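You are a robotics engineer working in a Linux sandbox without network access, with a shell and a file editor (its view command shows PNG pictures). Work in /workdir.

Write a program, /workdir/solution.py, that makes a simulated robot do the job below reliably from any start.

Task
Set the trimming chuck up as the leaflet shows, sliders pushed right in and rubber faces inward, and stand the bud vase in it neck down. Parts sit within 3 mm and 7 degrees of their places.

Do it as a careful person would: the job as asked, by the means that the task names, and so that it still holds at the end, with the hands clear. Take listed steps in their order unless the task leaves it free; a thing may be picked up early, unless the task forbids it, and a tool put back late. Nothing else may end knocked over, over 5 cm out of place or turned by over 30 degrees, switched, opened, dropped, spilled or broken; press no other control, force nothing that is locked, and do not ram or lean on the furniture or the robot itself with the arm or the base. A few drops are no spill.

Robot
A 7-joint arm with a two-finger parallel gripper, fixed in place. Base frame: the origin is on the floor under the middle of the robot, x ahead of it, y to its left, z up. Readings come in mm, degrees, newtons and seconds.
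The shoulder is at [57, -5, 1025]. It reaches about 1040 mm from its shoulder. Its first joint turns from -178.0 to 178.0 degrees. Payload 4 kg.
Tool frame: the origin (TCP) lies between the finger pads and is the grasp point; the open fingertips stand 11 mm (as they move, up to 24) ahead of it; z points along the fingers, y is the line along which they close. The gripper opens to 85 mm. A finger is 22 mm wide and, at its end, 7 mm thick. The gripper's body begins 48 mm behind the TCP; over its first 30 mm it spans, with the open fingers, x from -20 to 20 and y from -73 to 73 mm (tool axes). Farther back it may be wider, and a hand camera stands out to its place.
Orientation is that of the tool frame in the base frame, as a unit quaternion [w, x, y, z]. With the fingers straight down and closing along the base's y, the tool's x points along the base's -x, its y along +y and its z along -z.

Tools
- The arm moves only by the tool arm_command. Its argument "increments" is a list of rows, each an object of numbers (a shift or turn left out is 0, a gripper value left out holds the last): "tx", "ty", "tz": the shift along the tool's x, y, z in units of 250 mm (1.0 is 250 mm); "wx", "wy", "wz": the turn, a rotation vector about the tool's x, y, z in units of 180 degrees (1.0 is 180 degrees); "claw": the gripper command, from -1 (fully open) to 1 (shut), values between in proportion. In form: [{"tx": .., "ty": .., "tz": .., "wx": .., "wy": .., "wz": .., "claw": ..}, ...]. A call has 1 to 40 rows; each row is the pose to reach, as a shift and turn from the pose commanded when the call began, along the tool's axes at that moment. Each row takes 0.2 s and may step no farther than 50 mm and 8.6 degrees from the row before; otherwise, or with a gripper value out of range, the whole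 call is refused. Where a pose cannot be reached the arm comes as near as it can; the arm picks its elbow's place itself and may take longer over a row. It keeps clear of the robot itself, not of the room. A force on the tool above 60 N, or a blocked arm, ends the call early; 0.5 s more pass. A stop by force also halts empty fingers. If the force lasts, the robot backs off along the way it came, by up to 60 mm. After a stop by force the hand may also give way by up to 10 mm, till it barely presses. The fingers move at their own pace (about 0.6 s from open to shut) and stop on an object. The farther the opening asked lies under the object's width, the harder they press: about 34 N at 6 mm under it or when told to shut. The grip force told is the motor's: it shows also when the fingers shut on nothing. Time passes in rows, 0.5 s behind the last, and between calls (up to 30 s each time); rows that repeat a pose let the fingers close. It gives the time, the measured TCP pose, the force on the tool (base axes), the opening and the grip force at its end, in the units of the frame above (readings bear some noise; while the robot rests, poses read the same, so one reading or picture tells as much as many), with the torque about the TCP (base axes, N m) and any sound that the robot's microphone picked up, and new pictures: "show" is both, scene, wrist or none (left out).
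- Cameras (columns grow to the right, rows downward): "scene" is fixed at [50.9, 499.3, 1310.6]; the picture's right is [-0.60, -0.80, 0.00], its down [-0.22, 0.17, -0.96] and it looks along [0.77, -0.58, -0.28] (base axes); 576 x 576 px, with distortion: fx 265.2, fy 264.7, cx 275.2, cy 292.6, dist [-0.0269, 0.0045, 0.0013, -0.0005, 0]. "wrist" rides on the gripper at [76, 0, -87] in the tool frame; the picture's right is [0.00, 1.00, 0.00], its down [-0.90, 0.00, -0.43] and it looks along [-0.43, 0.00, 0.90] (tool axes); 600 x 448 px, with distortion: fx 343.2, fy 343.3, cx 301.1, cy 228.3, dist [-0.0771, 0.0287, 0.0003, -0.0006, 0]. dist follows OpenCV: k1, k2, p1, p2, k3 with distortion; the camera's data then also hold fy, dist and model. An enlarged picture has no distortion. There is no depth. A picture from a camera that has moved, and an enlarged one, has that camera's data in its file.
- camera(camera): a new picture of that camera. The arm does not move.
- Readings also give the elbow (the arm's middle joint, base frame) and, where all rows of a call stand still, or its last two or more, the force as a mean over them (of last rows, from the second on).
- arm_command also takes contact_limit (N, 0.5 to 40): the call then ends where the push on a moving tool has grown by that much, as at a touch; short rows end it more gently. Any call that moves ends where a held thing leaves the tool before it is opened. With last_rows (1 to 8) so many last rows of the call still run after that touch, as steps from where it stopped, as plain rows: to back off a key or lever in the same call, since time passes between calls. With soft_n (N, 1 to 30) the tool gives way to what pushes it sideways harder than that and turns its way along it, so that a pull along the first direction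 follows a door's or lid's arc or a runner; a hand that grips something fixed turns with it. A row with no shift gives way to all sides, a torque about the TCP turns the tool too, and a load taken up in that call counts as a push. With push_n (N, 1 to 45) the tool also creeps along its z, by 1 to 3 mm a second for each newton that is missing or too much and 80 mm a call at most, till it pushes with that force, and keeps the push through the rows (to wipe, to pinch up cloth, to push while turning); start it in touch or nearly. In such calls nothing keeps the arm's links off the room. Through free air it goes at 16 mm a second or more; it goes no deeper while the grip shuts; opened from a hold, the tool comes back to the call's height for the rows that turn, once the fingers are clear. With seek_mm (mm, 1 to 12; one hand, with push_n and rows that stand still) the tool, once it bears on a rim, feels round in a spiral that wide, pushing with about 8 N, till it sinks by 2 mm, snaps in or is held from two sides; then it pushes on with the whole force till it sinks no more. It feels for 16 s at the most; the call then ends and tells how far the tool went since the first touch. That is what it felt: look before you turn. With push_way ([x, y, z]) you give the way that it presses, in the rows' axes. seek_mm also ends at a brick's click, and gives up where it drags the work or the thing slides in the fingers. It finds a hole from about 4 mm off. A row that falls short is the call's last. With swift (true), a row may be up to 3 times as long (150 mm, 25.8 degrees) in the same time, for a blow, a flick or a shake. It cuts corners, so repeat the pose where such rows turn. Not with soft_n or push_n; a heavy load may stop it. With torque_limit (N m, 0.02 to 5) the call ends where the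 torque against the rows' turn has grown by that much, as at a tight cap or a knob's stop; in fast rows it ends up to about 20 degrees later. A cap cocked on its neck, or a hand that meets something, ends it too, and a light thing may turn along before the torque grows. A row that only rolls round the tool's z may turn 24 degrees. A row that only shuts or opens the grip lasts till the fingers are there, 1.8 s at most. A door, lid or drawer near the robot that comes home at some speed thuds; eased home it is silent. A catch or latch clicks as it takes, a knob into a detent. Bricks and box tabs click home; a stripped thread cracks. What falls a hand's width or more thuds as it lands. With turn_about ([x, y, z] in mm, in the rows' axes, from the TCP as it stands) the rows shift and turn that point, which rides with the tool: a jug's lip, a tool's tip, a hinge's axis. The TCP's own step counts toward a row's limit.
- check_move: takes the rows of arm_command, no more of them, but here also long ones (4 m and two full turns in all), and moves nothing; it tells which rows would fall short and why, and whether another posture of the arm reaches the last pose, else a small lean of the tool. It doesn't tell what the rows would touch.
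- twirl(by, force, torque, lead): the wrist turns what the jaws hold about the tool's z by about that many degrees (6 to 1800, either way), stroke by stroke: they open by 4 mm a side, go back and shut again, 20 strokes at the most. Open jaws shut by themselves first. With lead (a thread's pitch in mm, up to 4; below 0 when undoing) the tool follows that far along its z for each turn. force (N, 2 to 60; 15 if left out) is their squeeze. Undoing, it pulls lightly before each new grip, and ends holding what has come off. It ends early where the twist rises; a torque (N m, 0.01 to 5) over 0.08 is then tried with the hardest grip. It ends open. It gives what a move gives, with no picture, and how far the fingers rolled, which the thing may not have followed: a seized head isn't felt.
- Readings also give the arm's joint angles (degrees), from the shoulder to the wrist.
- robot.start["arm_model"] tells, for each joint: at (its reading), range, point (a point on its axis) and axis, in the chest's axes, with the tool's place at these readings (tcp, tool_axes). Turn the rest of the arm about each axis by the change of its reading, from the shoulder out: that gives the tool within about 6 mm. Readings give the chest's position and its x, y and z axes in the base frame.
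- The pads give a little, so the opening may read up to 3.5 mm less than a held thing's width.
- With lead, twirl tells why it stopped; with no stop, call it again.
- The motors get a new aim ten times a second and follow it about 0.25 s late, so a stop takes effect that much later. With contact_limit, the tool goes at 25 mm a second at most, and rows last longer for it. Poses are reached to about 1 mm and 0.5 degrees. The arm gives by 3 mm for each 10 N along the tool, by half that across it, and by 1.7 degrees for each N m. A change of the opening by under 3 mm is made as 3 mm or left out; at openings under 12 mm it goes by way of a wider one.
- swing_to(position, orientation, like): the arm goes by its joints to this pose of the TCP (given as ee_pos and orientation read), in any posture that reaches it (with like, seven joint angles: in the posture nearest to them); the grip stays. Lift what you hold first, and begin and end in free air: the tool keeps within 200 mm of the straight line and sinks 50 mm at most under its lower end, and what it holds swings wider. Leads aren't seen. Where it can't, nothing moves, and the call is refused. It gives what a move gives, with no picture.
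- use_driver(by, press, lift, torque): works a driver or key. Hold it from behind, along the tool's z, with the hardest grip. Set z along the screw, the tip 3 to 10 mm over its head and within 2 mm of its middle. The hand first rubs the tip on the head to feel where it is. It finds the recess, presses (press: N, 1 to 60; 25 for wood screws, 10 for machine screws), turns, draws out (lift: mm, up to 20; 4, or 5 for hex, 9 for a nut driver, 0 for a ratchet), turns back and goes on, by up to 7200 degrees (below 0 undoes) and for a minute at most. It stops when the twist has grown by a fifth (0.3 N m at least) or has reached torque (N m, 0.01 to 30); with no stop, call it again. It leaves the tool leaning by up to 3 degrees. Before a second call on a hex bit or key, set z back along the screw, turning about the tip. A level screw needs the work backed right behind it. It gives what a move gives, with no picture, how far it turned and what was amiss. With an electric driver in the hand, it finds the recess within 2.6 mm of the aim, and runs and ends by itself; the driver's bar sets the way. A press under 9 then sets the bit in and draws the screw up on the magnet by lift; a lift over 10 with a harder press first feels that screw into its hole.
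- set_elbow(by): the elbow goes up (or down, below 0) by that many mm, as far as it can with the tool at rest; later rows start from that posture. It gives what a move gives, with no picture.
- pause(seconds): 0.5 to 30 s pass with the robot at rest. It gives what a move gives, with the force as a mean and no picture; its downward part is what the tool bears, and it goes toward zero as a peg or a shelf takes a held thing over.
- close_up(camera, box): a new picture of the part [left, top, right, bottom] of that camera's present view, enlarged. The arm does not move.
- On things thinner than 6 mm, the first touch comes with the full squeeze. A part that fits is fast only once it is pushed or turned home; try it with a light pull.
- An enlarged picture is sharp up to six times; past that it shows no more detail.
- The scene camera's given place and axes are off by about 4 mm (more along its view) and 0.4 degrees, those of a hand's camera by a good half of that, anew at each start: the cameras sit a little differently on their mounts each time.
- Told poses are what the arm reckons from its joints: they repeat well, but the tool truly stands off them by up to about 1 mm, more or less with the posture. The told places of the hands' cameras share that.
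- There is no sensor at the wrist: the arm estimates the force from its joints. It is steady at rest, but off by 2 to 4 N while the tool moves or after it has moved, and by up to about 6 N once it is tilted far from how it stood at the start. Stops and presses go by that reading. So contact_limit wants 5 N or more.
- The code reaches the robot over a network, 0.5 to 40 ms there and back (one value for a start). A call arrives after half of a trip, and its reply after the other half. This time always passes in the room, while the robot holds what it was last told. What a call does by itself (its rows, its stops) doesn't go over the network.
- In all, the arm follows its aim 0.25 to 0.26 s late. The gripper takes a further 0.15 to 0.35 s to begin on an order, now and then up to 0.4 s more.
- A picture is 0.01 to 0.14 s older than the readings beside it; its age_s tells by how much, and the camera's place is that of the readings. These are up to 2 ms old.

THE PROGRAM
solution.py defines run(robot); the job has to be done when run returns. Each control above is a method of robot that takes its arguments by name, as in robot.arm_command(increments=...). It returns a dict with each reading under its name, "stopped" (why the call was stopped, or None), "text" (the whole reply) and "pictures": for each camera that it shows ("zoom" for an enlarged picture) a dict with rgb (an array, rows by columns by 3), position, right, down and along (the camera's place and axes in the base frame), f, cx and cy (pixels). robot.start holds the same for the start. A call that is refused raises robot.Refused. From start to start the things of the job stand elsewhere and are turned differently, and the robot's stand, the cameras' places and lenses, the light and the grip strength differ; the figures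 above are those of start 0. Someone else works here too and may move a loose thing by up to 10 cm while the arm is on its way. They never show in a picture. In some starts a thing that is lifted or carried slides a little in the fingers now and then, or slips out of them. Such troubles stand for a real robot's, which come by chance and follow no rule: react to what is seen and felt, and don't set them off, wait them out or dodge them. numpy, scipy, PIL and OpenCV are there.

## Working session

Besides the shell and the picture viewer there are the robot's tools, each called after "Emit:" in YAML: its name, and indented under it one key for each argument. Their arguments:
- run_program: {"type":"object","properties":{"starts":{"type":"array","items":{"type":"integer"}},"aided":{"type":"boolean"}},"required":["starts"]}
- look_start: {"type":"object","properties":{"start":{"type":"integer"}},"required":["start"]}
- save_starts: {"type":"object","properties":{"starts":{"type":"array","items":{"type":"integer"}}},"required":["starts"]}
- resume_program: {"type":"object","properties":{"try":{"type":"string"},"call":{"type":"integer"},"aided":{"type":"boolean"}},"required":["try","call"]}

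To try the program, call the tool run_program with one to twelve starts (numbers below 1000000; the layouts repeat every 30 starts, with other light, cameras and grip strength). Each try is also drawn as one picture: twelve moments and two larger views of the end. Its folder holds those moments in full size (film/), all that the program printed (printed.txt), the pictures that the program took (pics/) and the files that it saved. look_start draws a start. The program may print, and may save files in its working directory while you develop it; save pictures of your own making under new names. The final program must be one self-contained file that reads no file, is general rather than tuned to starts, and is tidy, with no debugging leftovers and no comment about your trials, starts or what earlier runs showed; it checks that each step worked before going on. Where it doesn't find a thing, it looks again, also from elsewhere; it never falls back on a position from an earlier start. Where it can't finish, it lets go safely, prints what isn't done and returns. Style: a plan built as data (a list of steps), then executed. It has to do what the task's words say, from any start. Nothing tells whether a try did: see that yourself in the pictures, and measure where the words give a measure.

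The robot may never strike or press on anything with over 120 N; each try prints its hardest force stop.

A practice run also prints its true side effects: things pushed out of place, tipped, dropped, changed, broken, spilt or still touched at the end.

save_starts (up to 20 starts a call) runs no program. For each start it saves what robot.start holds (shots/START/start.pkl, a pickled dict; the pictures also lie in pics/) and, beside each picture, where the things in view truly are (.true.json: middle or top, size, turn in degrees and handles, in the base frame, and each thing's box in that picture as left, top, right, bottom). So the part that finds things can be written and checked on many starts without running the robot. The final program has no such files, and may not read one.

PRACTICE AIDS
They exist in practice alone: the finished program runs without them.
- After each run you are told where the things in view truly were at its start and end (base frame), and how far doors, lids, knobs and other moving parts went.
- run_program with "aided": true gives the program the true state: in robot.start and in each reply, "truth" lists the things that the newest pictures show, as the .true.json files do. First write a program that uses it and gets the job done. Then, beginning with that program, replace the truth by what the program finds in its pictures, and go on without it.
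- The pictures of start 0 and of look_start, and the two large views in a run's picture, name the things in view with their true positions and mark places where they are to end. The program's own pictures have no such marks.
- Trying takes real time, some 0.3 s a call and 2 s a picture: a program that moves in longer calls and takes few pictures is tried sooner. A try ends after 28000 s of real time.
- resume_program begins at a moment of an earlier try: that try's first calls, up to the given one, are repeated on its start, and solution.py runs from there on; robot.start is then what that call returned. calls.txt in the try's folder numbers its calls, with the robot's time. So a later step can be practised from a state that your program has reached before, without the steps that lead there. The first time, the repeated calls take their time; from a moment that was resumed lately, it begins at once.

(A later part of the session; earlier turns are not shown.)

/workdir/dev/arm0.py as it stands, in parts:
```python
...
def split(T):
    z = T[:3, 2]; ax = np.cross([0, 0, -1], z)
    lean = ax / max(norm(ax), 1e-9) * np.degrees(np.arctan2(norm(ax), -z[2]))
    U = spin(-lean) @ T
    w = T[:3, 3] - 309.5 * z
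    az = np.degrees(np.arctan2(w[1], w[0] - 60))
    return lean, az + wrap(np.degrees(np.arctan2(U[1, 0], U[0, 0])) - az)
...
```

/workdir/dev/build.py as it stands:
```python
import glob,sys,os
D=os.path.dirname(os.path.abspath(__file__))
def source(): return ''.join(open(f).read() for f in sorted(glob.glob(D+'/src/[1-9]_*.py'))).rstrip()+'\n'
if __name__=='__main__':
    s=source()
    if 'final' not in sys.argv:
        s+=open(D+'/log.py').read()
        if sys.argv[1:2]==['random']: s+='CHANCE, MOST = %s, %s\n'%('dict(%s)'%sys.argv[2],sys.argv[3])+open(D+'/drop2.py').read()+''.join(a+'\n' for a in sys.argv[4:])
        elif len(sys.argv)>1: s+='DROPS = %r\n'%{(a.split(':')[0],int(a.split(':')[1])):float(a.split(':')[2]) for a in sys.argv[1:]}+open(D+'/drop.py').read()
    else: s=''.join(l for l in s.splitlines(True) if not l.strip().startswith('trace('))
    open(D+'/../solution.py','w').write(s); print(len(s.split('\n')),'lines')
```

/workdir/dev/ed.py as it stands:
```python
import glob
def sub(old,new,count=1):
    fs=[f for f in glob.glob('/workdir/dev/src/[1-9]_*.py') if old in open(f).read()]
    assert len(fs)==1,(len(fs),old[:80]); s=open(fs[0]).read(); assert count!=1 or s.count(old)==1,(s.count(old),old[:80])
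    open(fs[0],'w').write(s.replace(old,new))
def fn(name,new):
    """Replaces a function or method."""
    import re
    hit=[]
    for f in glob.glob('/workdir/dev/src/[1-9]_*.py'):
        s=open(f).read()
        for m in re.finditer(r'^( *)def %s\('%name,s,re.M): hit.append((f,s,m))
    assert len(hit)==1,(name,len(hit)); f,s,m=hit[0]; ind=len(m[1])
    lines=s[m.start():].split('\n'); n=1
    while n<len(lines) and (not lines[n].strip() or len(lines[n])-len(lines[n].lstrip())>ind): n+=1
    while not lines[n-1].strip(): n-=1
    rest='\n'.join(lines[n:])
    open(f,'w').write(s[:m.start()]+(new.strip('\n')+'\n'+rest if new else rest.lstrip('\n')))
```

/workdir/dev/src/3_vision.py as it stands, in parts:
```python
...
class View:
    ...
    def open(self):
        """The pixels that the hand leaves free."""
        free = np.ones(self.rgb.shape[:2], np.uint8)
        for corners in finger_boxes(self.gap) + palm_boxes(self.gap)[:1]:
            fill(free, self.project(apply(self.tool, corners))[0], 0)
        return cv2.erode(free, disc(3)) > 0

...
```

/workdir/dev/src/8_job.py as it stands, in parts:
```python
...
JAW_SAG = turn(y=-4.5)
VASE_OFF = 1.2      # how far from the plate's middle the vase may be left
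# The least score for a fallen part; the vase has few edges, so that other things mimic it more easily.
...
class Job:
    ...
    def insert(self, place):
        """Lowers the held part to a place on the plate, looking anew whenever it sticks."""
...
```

Emit:
run_program:
  starts: [212,213,214,215,216,217,218,219,220,221,222,223]
  aided: false

```text
start 212: the program ran to its end; ended at 374 s after 281 calls; force stops 0; side effects: none; picture: runs/043_start212/film.png
truly, at the start (base frame, mm): chuck plate middle [676.0, 156.0, 753.0], turned -89.0 degrees; chuck slider middle [700.0, 417.0, 758.0], turned 10.0 degrees; square rod middle [520.0, -10.0, 781.0], turned -119.0 degrees; chuck jaw middle [601.0, 376.0, 754.0], turned 163.0 degrees; chuck slider middle [666.0, 309.0, 758.0], turned -93.0 degrees; square rod middle [503.0, -42.0, 781.0], turned -119.0 degrees; chuck jaw middle [477.0, 415.0, 754.0], turned -173.0 degrees; chuck slider middle [782.0, 389.0, 758.0], turned 28.0 degrees; square rod middle [485.0, -73.0, 781.0], turned -119.0 degrees; chuck jaw middle [747.0, 331.0, 754.0], turned -32.0 degrees; upturned bud vase middle [699.0, -70.0, 793.0], turned 68.0 degrees
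truly, at the end (base frame, mm): chuck plate middle [676.0, 156.0, 753.0], turned -89.0 degrees; chuck slider middle [620.0, 155.0, 770.0], turned 1.0 degrees; square rod middle [706.0, 108.0, 803.0], turned -148.0 degrees; chuck jaw middle [699.0, 197.0, 836.0], turned 61.0 degrees; chuck slider middle [704.0, 205.0, 770.0], turned -119.0 degrees; square rod middle [620.0, 156.0, 803.0], turned -89.0 degrees; chuck jaw middle [629.0, 156.0, 836.0], turned -179.0 degrees; chuck slider middle [706.0, 108.0, 770.0], turned -58.0 degrees; chuck jaw middle [702.0, 116.0, 836.0], turned -58.0 degrees; upturned bud vase middle [676.0, 155.0, 820.0], turned 37.0 degrees; leaflet middle [928.0, 164.0, 873.0], turned -89.0 degrees; bisque collar middle [643.0, -53.0, 755.0], turned -65.0 degrees; rod block middle [503.0, -42.0, 752.0], turned -119.0 degrees
Trouble: stopped in row 2: the held thing left the tool; the commanded pose is now the measured one.
Done: the chuck is set up and the vase stands in it.

start 213: the program ran to its end; ended at 337 s after 255 calls; force stops 0; side effects: none; picture: runs/043_start213/film.png
truly, at the start (base frame, mm): chuck plate middle [620.0, 155.0, 753.0], turned -90.0 degrees; chuck slider middle [572.0, 392.0, 758.0], turned -143.0 degrees; square rod middle [487.0, -37.0, 781.0], turned -103.0 degrees; chuck jaw middle [429.0, 232.0, 754.0], turned 18.0 degrees; chuck slider middle [548.0, 319.0, 758.0], turned 55.0 degrees; square rod middle [479.0, -72.0, 781.0], turned -103.0 degrees; chuck jaw middle [479.0, 360.0, 754.0], turned -127.0 degrees; chuck slider middle [638.0, 326.0, 758.0], turned 32.0 degrees; square rod middle [471.0, -107.0, 781.0], turned -103.0 degrees; chuck jaw middle [719.0, 350.0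, 754.0], turned 35.0 degrees; upturned bud vase middle [769.0, -79.0, 793.0], turned -8.0 degrees
truly, at the end (base frame, mm): chuck plate middle [620.0, 155.0, 753.0], turned -90.0 degrees; chuck slider middle [649.0, 107.0, 770.0], turned 121.0 degrees; square rod middle [649.0, 107.0, 803.0], turned -149.0 degrees; chuck jaw middle [645.0, 196.0, 836.0], turned 60.0 degrees; chuck slider middle [649.0, 204.0, 770.0], turned 60.0 degrees; square rod middle [564.0, 155.0, 803.0], turned -90.0 degrees; chuck jaw middle [573.0, 155.0, 836.0], turned -180.0 degrees; chuck slider middle [564.0, 155.0, 770.0], turned 0.0 degrees; chuck jaw middle [644.0, 115.0, 836.0], turned -59.0 degrees; upturned bud vase middle [620.0, 155.0, 820.0], turned 57.0 degrees; leaflet middle [860.0, 216.0, 873.0], turned -91.0 degrees; bisque collar middle [645.0, -40.0, 755.0], turned -90.0 degrees; rod block middle [479.0, -72.0, 752.0], turned -103.0 degrees
Trouble: the slider does not lie as it was seen.
Done: the chuck is set up and the vase stands in it.

start 214: the program ran to its end; ended at 292 s after 230 calls; force stops 0; side effects: none; picture: runs/043_start214/film.png
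truly, at the start (base frame, mm): chuck plate middle [637.0, 165.0, 753.0], turned -94.0 degrees; chuck slider middle [448.0, 389.0, 758.0], turned 65.0 degrees; square rod middle [462.0, 4.0, 781.0], turned -98.0 degrees; chuck jaw middle [418.0, 163.0, 754.0], turned -56.0 degrees; chuck slider middle [687.0, 337.0, 758.0], turned 142.0 degrees; square rod middle [457.0, -32.0, 781.0], turned -98.0 degrees; chuck jaw middle [471.0, 333.0, 754.0], turned -147.0 degrees; chuck slider middle [619.0, 372.0, 758.0], turned 156.0 degrees; square rod middle [452.0, -67.0, 781.0], turned -98.0 degrees; chuck jaw middle [551.0, 328.0, 754.0], turned -114.0 degrees; upturned bud vase middle [586.0, -32.0, 793.0], turned -145.0 degrees; rod block middle [457.0, -32.0, 752.0], turned -98.0 degrees
truly, at the end (base frame, mm): chuck plate middle [637.0, 165.0, 753.0], turned -94.0 degrees; chuck slider middle [581.0, 170.0, 770.0], turned -4.0 degrees; square rod middle [661.0, 114.0, 803.0], turned -155.0 degrees; chuck jaw middle [663.0, 203.0, 836.0], turned 55.0 degrees; chuck slider middle [661.0, 114.0, 770.0], turned 116.0 degrees; square rod middle [581.0, 170.0, 803.0], turned -94.0 degrees; chuck jaw middle [589.0, 169.0, 836.0], turned 176.0 degrees; chuck slider middle [668.0, 211.0, 770.0], turned -125.0 degrees; chuck jaw middle [658.0, 122.0, 836.0], turned -65.0 degrees; upturned bud vase middle [636.0, 164.0, 820.0], turned -178.0 degrees; leaflet middle [879.0, 176.0, 873.0], turned -89.0 degrees; bisque collar middle [645.0, -40.0, 755.0], turned -90.0 degrees; rod block middle [456.0, -31.0, 752.0], turned -98.0 degrees
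Done: the chuck is set up and the vase stands in it.

start 215: the program ran to its end; ended at 295 s after 229 calls; force stops 0; side effects: none; picture: runs/043_start215/film.png
truly, at the start (base frame, mm): chuck plate middle [662.0, 4.0, 753.0], turned -93.0 degrees; chuck slider middle [556.0, 252.0, 758.0], turned 106.0 degrees; square rod middle [500.0, -159.0, 781.0], turned -87.0 degrees; chuck jaw middle [483.0, 93.0, 754.0], turned -111.0 degrees; chuck slider middle [535.0, 179.0, 758.0], turned 0.0 degrees; square rod middle [502.0, -195.0, 781.0], turned -87.0 degrees; chuck jaw middle [504.0, -23.0, 754.0], turned -15.0 degrees; chuck slider middle [621.0, 165.0, 758.0], turned -34.0 degrees; square rod middle [504.0, -231.0, 781.0], turned -87.0 degrees; chuck jaw middle [714.0, 192.0, 754.0], turned 129.0 degrees; upturned bud vase middle [665.0, -248.0, 793.0], turned -140.0 degrees; rod block middle [502.0, -195.0, 752.0], turned -87.0 degrees; bisque collar middle [658.0, -196.0, 755.0], turned -113.0 degrees; torn screen middle [700.0, -370.0, 760.0], turned -90.0 degrees; brush bridge middle [610.0, -550.0, 853.0], turned -90.0 degrees
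truly, at the end (base frame, mm): chuck plate middle [662.0, 4.0, 753.0], turned -93.0 degrees; chuck slider middle [693.0, 51.0, 770.0], turned 57.0 degrees; chuck jaw middle [615.0, 6.0, 836.0], turned 177.0 degrees; chuck slider middle [688.0, -47.0, 770.0], turned -64.0 degrees; square rod middle [606.0, 6.0, 803.0], turned -93.0 degrees; chuck jaw middle [689.0, 43.0, 836.0], turned 57.0 degrees; chuck slider middle [606.0, 6.0, 770.0], turned -3.0 degrees; chuck jaw middle [683.0, -37.0, 835.0], turned -64.0 degrees; upturned bud vase middle [662.0, 5.0, 820.0], turned -135.0 degrees; leaflet middle [925.0, 5.0, 873.0], turned -90.0 degrees; bisque collar middle [658.0, -196.0, 755.0], turned -113.0 degrees; rod block middle [502.0, -195.0, 752.0], turned -87.0 degrees
Done: the chuck is set up and the vase stands in it.

start 216: the program ran to its end; ended at 297 s after 231 calls; force stops 0; side effects: none; picture: runs/043_start216/film.png
truly, at the start (base frame, mm): chuck plate middle [570.0, 55.0, 753.0], turned -90.0 degrees; chuck slider middle [362.0, 247.0, 758.0], turned -154.0 degrees; square rod middle [500.0, -119.0, 781.0], turned -113.0 degrees; chuck jaw middle [588.0, 284.0, 754.0], turned 11.0 degrees; chuck slider middle [390.0, 115.0, 758.0], turned -18.0 degrees; square rod middle [486.0, -152.0, 781.0], turned -113.0 degrees; chuck jaw middle [688.0, 258.0, 754.0], turned -4.0 degrees; chuck slider middle [557.0, 213.0, 758.0], turned 1.0 degrees; square rod middle [472.0, -185.0, 781.0], turned -113.0 degrees; chuck jaw middle [684.0, 336.0, 754.0], turned -68.0 degrees; upturned bud vase middle [709.0, -163.0, 793.0], turned -95.0 degrees; rod block middle [486.0, -152.0, 752.0], turned -113.0 degrees; bisque collar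 middle [595.0, -140.0, 755.0], turned -90.0 degrees; red thumb nut middle [510.0, -415.0, 876.0], turned -90.0 degrees; torn screen middle [600.0, -320.0, 760.0], turned -90.0 degrees; leaflet middle [832.0, 115.0, 873.0], turned -90.0 degrees
truly, at the end (base frame, mm): chuck plate middle [570.0, 55.0, 753.0], turned -90.0 degrees; chuck slider middle [599.0, 104.0, 770.0], turned -120.0 degrees; chuck jaw middle [595.0, 96.0, 836.0], turned 60.0 degrees; chuck slider middle [598.0, 6.0, 770.0], turned -60.0 degrees; square rod middle [514.0, 56.0, 803.0], turned -90.0 degrees; chuck jaw middle [593.0, 14.0, 836.0], turned -60.0 degrees; chuck slider middle [514.0, 56.0, 770.0], turned 0.0 degrees; square rod middle [599.0, 104.0, 803.0], turned -30.0 degrees; chuck jaw middle [523.0, 56.0, 836.0], turned 180.0 degrees; upturned bud vase middle [570.0, 55.0, 820.0], turned -88.0 degrees; leaflet middle [832.0, 115.0, 873.0], turned -90.0 degrees; bisque collar middle [595.0, -140.0, 755.0], turned -90.0 degrees; rod block middle [486.0, -152.0, 752.0], turned -113.0 degrees
Done: the chuck is set up and the vase stands in it.

start 217: the program ran to its end; ended at 312 s after 237 calls; force stops 0; side effects: none; picture: runs/043_start217/film.png
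truly, at the start (base frame, mm): chuck plate middle [586.0, 211.0, 753.0], turned -178.0 degrees; chuck slider middle [366.0, 378.0, 758.0], turned 96.0 degrees; square rod middle [478.0, 43.0, 781.0], turned -101.0 degrees; chuck jaw middle [417.0, 444.0, 754.0], turned 145.0 degrees; chuck slider middle [588.0, 455.0, 758.0], turned 104.0 degrees; square rod middle [471.0, 8.0, 781.0], turned -101.0 degrees; chuck jaw middle [488.0, 410.0, 754.0], turned 111.0 degrees; chuck slider middle [572.0, 381.0, 758.0], turned -22.0 degrees; square rod middle [465.0, -27.0, 781.0], turned -101.0 degrees; chuck jaw middle [634.0, 398.0, 754.0], turned 11.0 degrees; upturned bud vase middle [597.0, 12.0, 799.0], turned -118.0 degrees; rod block middle [471.0, 8.0, 752.0], turned -101.0 degrees; bisque collar middle [597.0, 12.0, 755.0], turned -118.0 degrees
truly, at the end (base frame, mm): chuck plate middle [586.0, 211.0, 753.0], turned -178.0 degrees; chuck slider middle [636.0, 185.0, 770.0], turned -28.0 degrees; square rod middle [538.0, 182.0, 803.0], turned -148.0 degrees; chuck jaw middle [583.0, 258.0, 836.0], turned 92.0 degrees; chuck slider middle [538.0, 181.0, 770.0], turned 32.0 degrees; chuck jaw middle [628.0, 189.0, 836.0], turned -28.0 degrees; chuck slider middle [583.0, 268.0, 770.0], turned 92.0 degrees; square rod middle [636.0, 185.0, 803.0], turned -118.0 degrees; chuck jaw middle [546.0, 187.0, 836.0], turned -148.0 degrees; upturned bud vase middle [586.0, 211.0, 820.0], turned -112.0 degrees; leaflet middle [828.0, 139.0, 873.0], turned -88.0 degrees; bisque collar middle [597.0, 12.0, 755.0], turned -118.0 degrees; rod block middle [471.0, 8.0, 752.0], turned -101.0 degrees
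Done: the chuck is set up and the vase stands in it.

start 218: the program ran to its end; ended at 329 s after 244 calls; force stops 0; side effects: none; picture: runs/043_start218/film.png
truly, at the start (base frame, mm): chuck plate middle [670.0, 155.0, 753.0], turned -90.0 degrees; chuck slider middle [482.0, 321.0, 758.0], turned 177.0 degrees; square rod middle [555.0, -35.0, 781.0], turned -79.0 degrees; chuck jaw middle [561.0, 380.0, 754.0], turned -42.0 degrees; chuck slider middle [598.0, 308.0, 758.0], turned -6.0 degrees; square rod middle [562.0, -70.0, 781.0], turned -79.0 degrees; chuck jaw middle [749.0, 317.0, 754.0], turned -167.0 degrees; chuck slider middle [668.0, 338.0, 758.0], turned -98.0 degrees; square rod middle [569.0, -105.0, 781.0], turned -79.0 degrees; chuck jaw middle [762.0, 415.0, 754.0], turned 99.0 degrees; upturned bud vase middle [736.0, -94.0, 793.0], turned -75.0 degrees; rod block middle [562.0, -70.0, 752.0], turned -79.0 degrees
truly, at the end (base frame, mm): chuck plate middle [670.0, 155.0, 753.0], turned -90.0 degrees; chuck slider middle [698.0, 204.0, 770.0], turned -120.0 degrees; chuck jaw middle [693.0, 196.0, 836.0], turned 60.0 degrees; chuck slider middle [614.0, 155.0, 770.0], turned 0.0 degrees; square rod middle [614.0, 155.0, 803.0], turned 0.0 degrees; chuck jaw middle [623.0, 155.0, 836.0], turned 180.0 degrees; chuck slider middle [698.0, 106.0, 770.0], turned 120.0 degrees; square rod middle [698.0, 204.0, 803.0], turned -30.0 degrees; chuck jaw middle [693.0, 114.0, 836.0], turned -60.0 degrees; upturned bud vase middle [670.0, 154.0, 820.0], turned -113.0 degrees; leaflet middle [931.0, 164.0, 873.0], turned -89.0 degrees; bisque collar middle [695.0, -40.0, 755.0], turned -90.0 degrees; rod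 block middle [562.0, -70.0, 752.0], turned -78.0 degrees
Done: the chuck is set up and the vase stands in it.

start 219: the program ran to its end; ended at 479 s after 314 calls; force stops 0; side effects: none; picture: runs/043_start219/film.png
truly, at the start (base frame, mm): chuck plate middle [670.0, 105.0, 753.0], turned -90.0 degrees; chuck slider middle [613.0, 362.0, 758.0], turned 31.0 degrees; square rod middle [523.0, -59.0, 781.0], turned -74.0 degrees; chuck jaw middle [747.0, 288.0, 754.0], turned 131.0 degrees; chuck slider middle [587.0, 258.0, 758.0], turned -111.0 degrees; square rod middle [533.0, -93.0, 781.0], turned -74.0 degrees; chuck jaw middle [482.0, 134.0, 754.0], turned 105.0 degrees; chuck slider middle [671.0, 286.0, 758.0], turned 6.0 degrees; square rod middle [543.0, -128.0, 781.0], turned -74.0 degrees; chuck jaw middle [725.0, 384.0, 754.0], turned 89.0 degrees; upturned bud vase middle [776.0, -65.0, 793.0], turned 177.0 degrees
truly, at the end (base frame, mm): chuck plate middle [670.0, 105.0, 753.0], turned -90.0 degrees; chuck slider middle [698.0, 154.0, 770.0], turned 60.0 degrees; square rod middle [698.0, 57.0, 803.0], turned -60.0 degrees; chuck jaw middle [623.0, 106.0, 836.0], turned -180.0 degrees; chuck slider middle [614.0, 106.0, 770.0], turned -180.0 degrees; square rod middle [614.0, 106.0, 803.0], turned 0.0 degrees; chuck jaw middle [694.0, 145.0, 836.0], turned 60.0 degrees; chuck slider middle [698.0, 57.0, 770.0], turned -60.0 degrees; chuck jaw middle [694.0, 65.0, 836.0], turned -60.0 degrees; upturned bud vase middle [669.0, 105.0, 820.0], turned 18.0 degrees; leaflet middle [923.0, 121.0, 873.0], turned -90.0 degrees; bisque collar middle [695.0, -90.0, 755.0], turned -90.0 degrees; rod block middle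 [532.0, -93.0, 752.0], turned -74.0 degrees
Trouble: the vase does not lie as it was seen.
Trouble: the vase does not sit well in the fingers.
Trouble: stopped in row 2: the held thing left the tool; the commanded pose is now the measured one.
Done: the chuck is set up and the vase stands in it.

start 220: the program ran to its end; ended at 300 s after 228 calls; force stops 0; side effects: none; picture: runs/043_start220/film.png
truly, at the start (base frame, mm): chuck plate middle [691.0, 9.0, 753.0], turned -87.0 degrees; chuck slider middle [500.0, 130.0, 758.0], turned -119.0 degrees; square rod middle [508.0, -51.0, 781.0], turned -83.0 degrees; chuck jaw middle [480.0, 13.0, 754.0], turned 81.0 degrees; chuck slider middle [613.0, 207.0, 758.0], turned -28.0 degrees; square rod middle [512.0, -87.0, 781.0], turned -83.0 degrees; chuck jaw middle [561.0, 249.0, 754.0], turned -84.0 degrees; chuck slider middle [700.0, 168.0, 758.0], turned 49.0 degrees; square rod middle [516.0, -123.0, 781.0], turned -83.0 degrees; chuck jaw middle [764.0, 268.0, 754.0], turned 111.0 degrees; upturned bud vase middle [694.0, -183.0, 793.0], turned -96.0 degrees; red thumb nut middle [610.0, -465.0, 876.0], turned -90.0 degrees; brush bridge middle [610.0, -550.0, 853.0], turned -90.0 degrees; rod block middle [512.0, -87.0, 752.0], turned -83.0 degrees
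truly, at the end (base frame, mm): chuck plate middle [691.0, 9.0, 753.0], turned -87.0 degrees; chuck slider middle [635.0, 6.0, 770.0], turned -177.0 degrees; square rod middle [635.0, 6.0, 803.0], turned -87.0 degrees; chuck jaw middle [716.0, -31.0, 836.0], turned -57.0 degrees; chuck slider middle [720.0, -39.0, 770.0], turned 123.0 degrees; square rod middle [717.0, 58.0, 803.0], turned -27.0 degrees; chuck jaw middle [713.0, 49.0, 835.0], turned 63.0 degrees; chuck slider middle [717.0, 58.0, 770.0], turned 63.0 degrees; chuck jaw middle [644.0, 7.0, 836.0], turned -177.0 degrees; upturned bud vase middle [690.0, 8.0, 820.0], turned -102.0 degrees; leaflet middle [929.0, 28.0, 873.0], turned -91.0 degrees; rod block middle [512.0, -87.0, 752.0], turned -83.0 degrees; bisque collar middle [647.0, -208.0, 755.0], turned -61.0 degrees
Done: the chuck is set up and the vase stands in it.

start 221: the program ran to its end; ended at 343 s after 249 calls; force stops 0; side effects: none; picture: runs/043_start221/film.png
truly, at the start (base frame, mm): chuck plate middle [675.0, 58.0, 753.0], turned -86.0 degrees; chuck slider middle [538.0, 233.0, 758.0], turned -101.0 degrees; square rod middle [552.0, -143.0, 781.0], turned -93.0 degrees; chuck jaw middle [510.0, 80.0, 754.0], turned 71.0 degrees; chuck slider middle [620.0, 212.0, 758.0], turned 88.0 degrees; square rod middle [550.0, -179.0, 781.0], turned -93.0 degrees; chuck jaw middle [650.0, 274.0, 754.0], turned -92.0 degrees; chuck slider middle [707.0, 221.0, 758.0], turned 139.0 degrees; square rod middle [548.0, -215.0, 781.0], turned -93.0 degrees; chuck jaw middle [805.0, 305.0, 754.0], turned -143.0 degrees; upturned bud vase middle [774.0, -193.0, 793.0], turned -132.0 degrees; rod block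 middle [550.0, -179.0, 752.0], turned -93.0 degrees; red thumb nut middle [610.0, -415.0, 876.0], turned -90.0 degrees; bisque collar middle [734.0, -155.0, 755.0], turned -88.0 degrees; torn screen middle [700.0, -320.0, 760.0], turned -90.0 degrees; brush bridge middle [610.0, -500.0, 853.0], turned -90.0 degrees
truly, at the end (base frame, mm): chuck plate middle [675.0, 58.0, 753.0], turned -86.0 degrees; chuck slider middle [619.0, 55.0, 770.0], turned -176.0 degrees; chuck jaw middle [697.0, 100.0, 836.0], turned 64.0 degrees; chuck slider middle [701.0, 108.0, 770.0], turned 64.0 degrees; square rod middle [620.0, 54.0, 803.0], turned -86.0 degrees; chuck jaw middle [629.0, 55.0, 836.0], turned -176.0 degrees; chuck slider middle [707.0, 11.0, 770.0], turned 124.0 degrees; square rod middle [701.0, 108.0, 803.0], turned -26.0 degrees; chuck jaw middle [702.0, 18.0, 836.0], turned -56.0 degrees; upturned bud vase middle [676.0, 57.0, 820.0], turned -60.0 degrees; leaflet middle [925.0, 55.0, 873.0], turned -90.0 degrees; bisque collar middle [734.0, -155.0, 755.0], turned -88.0 degrees; rod block middle [552.0, -179.0, 752.0], turned -93.0 degrees
Done: the chuck is set up and the vase stands in it.

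start 222: the program ran to its end; ended at 296 s after 230 calls; force stops 0; side effects: none; picture: runs/043_start222/film.png
truly, at the start (base frame, mm): chuck plate middle [638.0, 55.0, 753.0], turned -93.0 degrees; chuck slider middle [586.0, 222.0, 758.0], turned -73.0 degrees; square rod middle [619.0, -136.0, 781.0], turned -95.0 degrees; chuck jaw middle [533.0, 315.0, 754.0], turned 142.0 degrees; chuck slider middle [660.0, 262.0, 758.0], turned 30.0 degrees; square rod middle [616.0, -172.0, 781.0], turned -95.0 degrees; chuck jaw middle [762.0, 285.0, 754.0], turned -41.0 degrees; chuck slider middle [728.0, 227.0, 758.0], turned 45.0 degrees; square rod middle [613.0, -208.0, 781.0], turned -95.0 degrees; chuck jaw middle [475.0, 192.0, 754.0], turned 127.0 degrees; upturned bud vase middle [760.0, -199.0, 793.0], turned 48.0 degrees; rod block middle [616.0, -172.0, 752.0], turned -95.0 degrees; red thumb nut middle [610.0, -415.0, 876.0], turned -90.0 degrees; bisque collar middle [695.0, -140.0, 755.0], turned -90.0 degrees; torn screen middle [700.0, -320.0, 760.0], turned -90.0 degrees; brush bridge middle [610.0, -500.0, 853.0], turned -90.0 degrees
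truly, at the end (base frame, mm): chuck plate middle [638.0, 55.0, 753.0], turned -93.0 degrees; chuck slider middle [582.0, 58.0, 770.0], turned 177.0 degrees; chuck jaw middle [591.0, 58.0, 836.0], turned 177.0 degrees; chuck slider middle [669.0, 102.0, 770.0], turned 57.0 degrees; square rod middle [669.0, 101.0, 803.0], turned -33.0 degrees; chuck jaw middle [660.0, 13.0, 836.0], turned -63.0 degrees; chuck slider middle [664.0, 5.0, 770.0], turned -63.0 degrees; square rod middle [582.0, 58.0, 803.0], turned -93.0 degrees; chuck jaw middle [664.0, 93.0, 836.0], turned 57.0 degrees; upturned bud vase middle [638.0, 55.0, 820.0], turned 102.0 degrees; bisque collar middle [695.0, -140.0, 755.0], turned -90.0 degrees; leaflet middle [924.0, 5.0, 873.0], turned -86.0 degrees; rod block middle [615.0, -172.0, 752.0], turned -95.0 degrees
Done: the chuck is set up and the vase stands in it.

start 223: the program ran to its end; ended at 367 s after 270 calls; force stops 0; side effects: none; picture: runs/043_start223/film.png
truly, at the start (base frame, mm): chuck plate middle [637.0, 162.0, 753.0], turned -88.0 degrees; chuck slider middle [550.0, 340.0, 758.0], turned 43.0 degrees; square rod middle [493.0, -44.0, 781.0], turned -122.0 degrees; chuck jaw middle [434.0, 396.0, 754.0], turned 91.0 degrees; chuck slider middle [578.0, 406.0, 758.0], turned -47.0 degrees; square rod middle [474.0, -75.0, 781.0], turned -122.0 degrees; chuck jaw middle [487.0, 348.0, 754.0], turned -109.0 degrees; chuck slider middle [678.0, 415.0, 758.0], turned -160.0 degrees; square rod middle [455.0, -105.0, 781.0], turned -122.0 degrees; chuck jaw middle [692.0, 355.0, 754.0], turned 2.0 degrees; upturned bud vase middle [728.0, -46.0, 793.0], turned -119.0 degrees; rod block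 middle [474.0, -75.0, 752.0], turned -122.0 degrees; red thumb nut middle [560.0, -315.0, 876.0], turned -90.0 degrees; bisque collar middle [645.0, -40.0, 755.0], turned -90.0 degrees; torn screen middle [650.0, -220.0, 760.0], turned -90.0 degrees; brush bridge middle [560.0, -400.0, 853.0], turned -90.0 degrees
truly, at the end (base frame, mm): chuck plate middle [637.0, 162.0, 753.0], turned -88.0 degrees; chuck slider middle [663.0, 212.0, 770.0], turned 62.0 degrees; square rod middle [663.0, 212.0, 803.0], turned -118.0 degrees; chuck jaw middle [660.0, 204.0, 836.0], turned 62.0 degrees; chuck slider middle [581.0, 160.0, 770.0], turned 2.0 degrees; square rod middle [581.0, 161.0, 803.0], turned -88.0 degrees; chuck jaw middle [590.0, 161.0, 836.0], turned -178.0 degrees; chuck slider middle [668.0, 114.0, 770.0], turned 122.0 degrees; chuck jaw middle [663.0, 122.0, 836.0], turned -58.0 degrees; upturned bud vase middle [637.0, 162.0, 820.0], turned -114.0 degrees; leaflet middle [875.0, 155.0, 873.0], turned -90.0 degrees; bisque collar middle [645.0, -40.0, 755.0], turned -90.0 degrees; rod block middle [475.0, -76.0, 752.0], turned -122.0 degrees
Trouble: stopped in row 2: the held thing left the tool; the commanded pose is now the measured one.
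Done: the chuck is set up and the vase stands in it.
```

```bash
cd /workdir; cat > dev/chk.py <<'E'
"""stdin: lines 'start: plate x y yaw | s x y z yaw ; ... ' -> errors of the true end poses"""
import sys,numpy as np
R={'s':(56,770.2),'r':(56,803.2),'j':(48,836.2),'v':(0,820)}
for l in sys.stdin:
    if not l.strip(): continue
    name,rest=l.split(':'); parts=[p.split() for p in rest.split(';')]
    px,py,pa=map(float,parts[0][1:]); worst={}
    for k,*n in parts[1:]:
        x,y,z,a=map(float,n); r,h=R[k]
        e,d=min((np.linalg.norm([x-px-r*np.cos(np.radians(d)),y-py-r*np.sin(np.radians(d)),z-h]),d) for d in pa-90+np.arange(3)*120)
        m={'s':180,'r':90,'j':360,'v':1}[k]; da=abs((a-d+m/2)%m-m/2) if k!='v' else 0
        worst.setdefault(k,[]).append((e,da))
    print(name,'  '.join('%s n%d %.1fmm %.0fdeg'%(k,len(v),*np.max(v,0)) for k,v in sorted(worst.items())))
E
python3 dev/chk.py <<'E'
212: p 676 156 -89; s 620 155 770 1; r 706 108 803 -148; j 699 197 836 61; s 704 205 770 -119; r 620 156 803 -89; j 629 156 836 -179; s 706 108 770 -58; j 702 116 836 -58; v 676 155 820 0
213: p 620 155 -90; s 649 107 770 121; r 649 107 803 -149; j 645 196 836 60; s 649 204 770 60; r 564 155 803 -90; j 573 155 836 -180; s 564 155 770 0; j 644 115 836 -59; v 620 155 820 0
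214: p 637 165 -94; s 581 170 770 -4; r 661 114 803 -155; j 663 203 836 55; s 661 114 770 116; r 581 170 803 -94; j 589 169 836 176; s 668 211 770 -125; j 658 122 836 -65; v 636 164 820 0
215: p 662 4 -93; s 693 51 770 57; j 615 6 836 177; s 688 -47 770 -64; r 606 6 803 -93; j 689 43 836 57; s 606 6 770 -3; j 683 -37 835 -64; v 662 5 820 0
216: p 570 55 -90; s 599 104 770 -120; j 595 96 836 60; s 598 6 770 -60; r 514 56 803 -90; j 593 14 836 -60; s 514 56 770 0; r 599 104 803 -30; j 523 56 836 180; v 570 55 820 0
217: p 586 211 -178; s 636 185 770 -28; r 538 182 803 -148; j 583 258 836 92; s 538 181 770 32; j 628 189 836 -28; s 583 268 770 92; r 636 185 803 -118; j 546 187 836 -148; v 586 211 820 0
218: p 670 155 -90; s 698 204 770 -120; j 693 196 836 60; s 614 155 770 0; r 614 155 803 0; j 623 155 836 180; s 698 106 770 120; r 698 204 803 -30; j 693 114 836 -60; v 670 154 820 0
219: p 670 105 -90; s 698 154 770 60; r 698 57 803 -60; j 623 106 836 -180; s 614 106 770 -180; r 614 106 803 0; j 694 145 836 60; s 698 57 770 -60; j 694 65 836 -60; v 669 105 820 0
220: p 691 9 -87; s 635 6 770 -177; r 635 6 803 -87; j 716 -31 836 -57; s 720 -39 770 123; r 717 58 803 -27; j 713 49 835 63; s 717 58 770 63; j 644 7 836 -177; v 690 8 820 0
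221: p 675 58 -86; s 619 55 770 -176; j 697 100 836 64; s 701 108 770 64; r 620 54 803 -86; j 629 55 836 -176; s 707 11 770 124; r 701 108 803 -26; j 702 18 836 -56; v 676 57 820 0
222: p 638 55 -93; s 582 58 770 177; j 591 58 836 177; s 669 102 770 57; r 669 101 803 -33; j 660 13 836 -63; s 664 5 770 -63; r 582 58 803 -93; j 664 93 836 57; v 638 55 820 0
223: p 637 162 -88; s 663 212 770 62; r 663 212 803 -118; j 660 204 836 62; s 581 160 770 2; r 581 161 803 -88; j 590 161 836 -178; s 668 114 770 122; j 663 122 836 -58; v 637 162 820 0
E
python3 - <<'E'
from PIL import Image, ImageDraw
ims=[]
for s in range(212,224):
    im=Image.open(f'/workdir/runs/043_start{s}/film.png'); w,h=im.size
    c=im.crop((692,600,1228,1000)).resize((402,300)); ImageDraw.Draw(c).text((5,285),str(s),fill='white'); ims.append(c)
o=Image.new('RGB',(402*4,900))
for k,c in enumerate(ims): o.paste(c,(402*(k%4),300*(k//4)))
o.save('/workdir/dev/pics/a.png')
E
```

```text
212 j n3 1.7mm 1deg  r n2 1.2mm 1deg  s n3 1.2mm 1deg  v n1 1.0mm 0deg
213 j n3 1.6mm 1deg  r n2 1.1mm 1deg  s n3 1.1mm 1deg  v n1 0.0mm 0deg
214 j n3 2.0mm 1deg  r n2 1.1mm 1deg  s n3 1.1mm 1deg  v n1 1.4mm 0deg
215 j n3 2.3mm 1deg  r n1 1.0mm 0deg  s n3 1.3mm 1deg  v n1 1.0mm 0deg
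216 j n3 1.4mm 0deg  r n2 1.1mm 0deg  s n3 1.1mm 0deg  v n1 0.0mm 0deg
217 j n3 1.7mm 0deg  r n2 0.9mm 0deg  s n3 1.5mm 0deg  v n1 0.0mm 0deg
218 j n3 1.2mm 0deg  r n2 0.5mm 0deg  s n3 0.5mm 0deg  v n1 1.0mm 0deg
219 j n3 1.6mm 0deg  r n2 1.0mm 0deg  s n3 1.0mm 0deg  v n1 1.0mm 0deg
220 j n3 3.0mm 0deg  r n2 1.1mm 0deg  s n3 1.8mm 0deg  v n1 1.4mm 0deg
221 j n3 1.9mm 0deg  r n2 1.5mm 0deg  s n3 1.5mm 0deg  v n1 1.4mm 0deg
222 j n3 2.3mm 0deg  r n2 1.1mm 0deg  s n3 0.6mm 0deg  v n1 0.0mm 0deg
223 j n3 1.2mm 0deg  r n2 1.0mm 0deg  s n3 1.4mm 0deg  v n1 0.0mm 0deg
Traceback (most recent call last):
  File "<stdin>", line 8, in <module>
    fp = builtins.open(filename, "w+b")
FileNotFoundError: [Errno 2] No such file or directory: '/workdir/dev/pics/a.png'
```

View /workdir/dev/pics/a.png

```text
The path /workdir/dev/pics/a.png does not exist. Please provide a valid path.
```

```bash
cd /workdir; cat > dev/ends.py <<'E'
import sys,glob
from PIL import Image, ImageDraw
ims=[]
for f in sorted(glob.glob(f'/workdir/runs/{sys.argv[1]}_start*/film.png')):
    im=Image.open(f); c=im.crop((692,600,1228,1000)).resize((402,300)); ImageDraw.Draw(c).text((5,285),f.split('/')[-2],fill='white'); ims.append(c)
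o=Image.new('RGB',(402*4,300*((len(ims)+3)//4)))
for k,c in enumerate(ims): o.paste(c,(402*(k%4),300*(k//4)))
o.save('/workdir/pics/a.png')
E
mkdir -p pics; python3 dev/ends.py 043
```

```text
(no output)
```

View /workdir/pics/a.png

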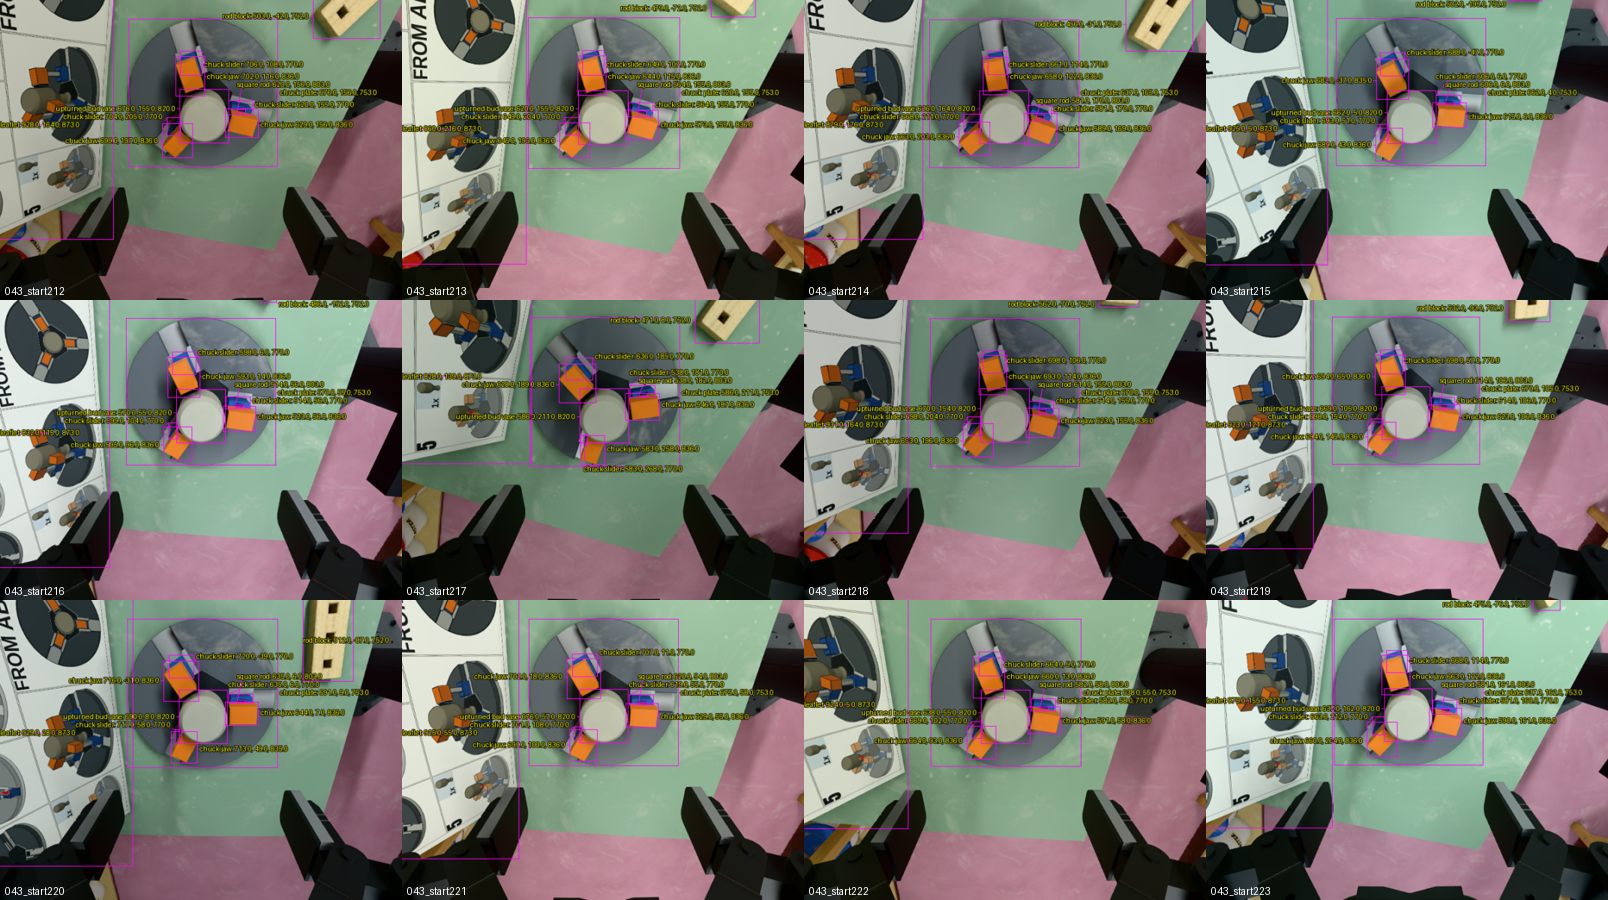

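```bash
cd /workdir; python3 - <<'E'
import sys; sys.path.insert(0,'dev')
from ed import *
sub("VASE_OFF = 1.2 ","VASE_OFF = 0.8 ")
E
python3 dev/build.py; sed -n 262,272p runs/042_start169/calls.txt | cut -c1-160
```

```text
1903 lines
262 408.8 s close_up
263 409.8 s arm_command
264 412.2 s arm_command
265 413.5 s arm_command
266 414.2 s arm_command
267 415.7 s arm_command
268 418.4 s arm_command
269 418.4 s camera
270 419.6 s arm_command
271 419.6 s camera
272 421.9 s arm_command
```

Emit:
resume_program:
  try: "042_start169"
  call: 267
  aided: false

```text
start 169: the program ran to its end; ended at 4814 s after 1312 calls; force stops 0; side effects: chuck vase on the floor; picture: runs/044_start169/film.png
truly, at the start (base frame, mm): chuck plate middle [558.0, 3.0, 753.0], turned -88.0 degrees; chuck slider middle [394.0, 55.0, 758.0], turned -162.0 degrees; square rod middle [440.0, -172.0, 781.0], turned -112.0 degrees; chuck jaw middle [386.0, 233.0, 754.0], turned 150.0 degrees; chuck slider middle [634.0, 185.0, 758.0], turned -90.0 degrees; square rod middle [426.0, -206.0, 781.0], turned -112.0 degrees; chuck jaw middle [460.0, 237.0, 754.0], turned 99.0 degrees; chuck slider middle [535.0, 177.0, 758.0], turned 16.0 degrees; square rod middle [412.0, -239.0, 781.0], turned -112.0 degrees; chuck jaw middle [629.0, 251.0, 754.0], turned -112.0 degrees; upturned bud vase middle [565.0, -212.0, 793.0], turned -118.0 degrees
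truly, at the end (base frame, mm): chuck plate middle [558.0, 3.0, 753.0], turned -88.0 degrees; chuck slider middle [502.0, 1.0, 770.0], turned -178.0 degrees; square rod middle [502.0, 1.0, 803.0], turned -88.0 degrees; chuck jaw middle [579.0, 44.0, 836.0], turned 62.0 degrees; chuck slider middle [584.0, 53.0, 770.0], turned -118.0 degrees; square rod middle [584.0, 52.0, 803.0], turned -28.0 degrees; chuck jaw middle [582.0, -35.0, 835.0], turned -58.0 degrees; chuck slider middle [588.0, -44.0, 770.0], turned -58.0 degrees; square rod middle [587.0, -43.0, 803.0], turned -58.0 degrees; chuck jaw middle [511.0, 1.0, 836.0], turned -178.0 degrees; upturned bud vase middle [579.0, -109.0, 28.0], turned -88.0 degrees; leaflet middle [827.0, 32.0, 873.0], turned -92.0 degrees; bisque collar middle [528.0, -171.0, 755.0], turned -90.0 degrees; rod block middle [425.0, -206.0, 752.0], turned -112.0 degrees; torn screen middle [600.0, -370.0, 760.0], turned -90.0 degrees
Trouble: no loose vase is in sight.
Trouble: no loose vase is in sight.
Trouble: no loose vase is in sight.
Trouble: no loose vase is in sight.
Trouble: no loose vase is in sight.
Trouble: no loose vase is in sight.
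Trouble: no loose vase is in sight.
Trouble: no loose vase is in sight.
Trouble: no loose vase is in sight.
Not done: stand the vase neck down between the jaws
```

```bash
cd /workdir; python3 dev/build.py final; cp solution.py dev/final_045.py; diff dev/final_043.py solution.py
```

```text
1831 lines
1235c1235
< VASE_OFF = 1.2      # how far from the plate's middle the vase may be left
---
> VASE_OFF = 0.8      # how far from the plate's middle the vase may be left
```

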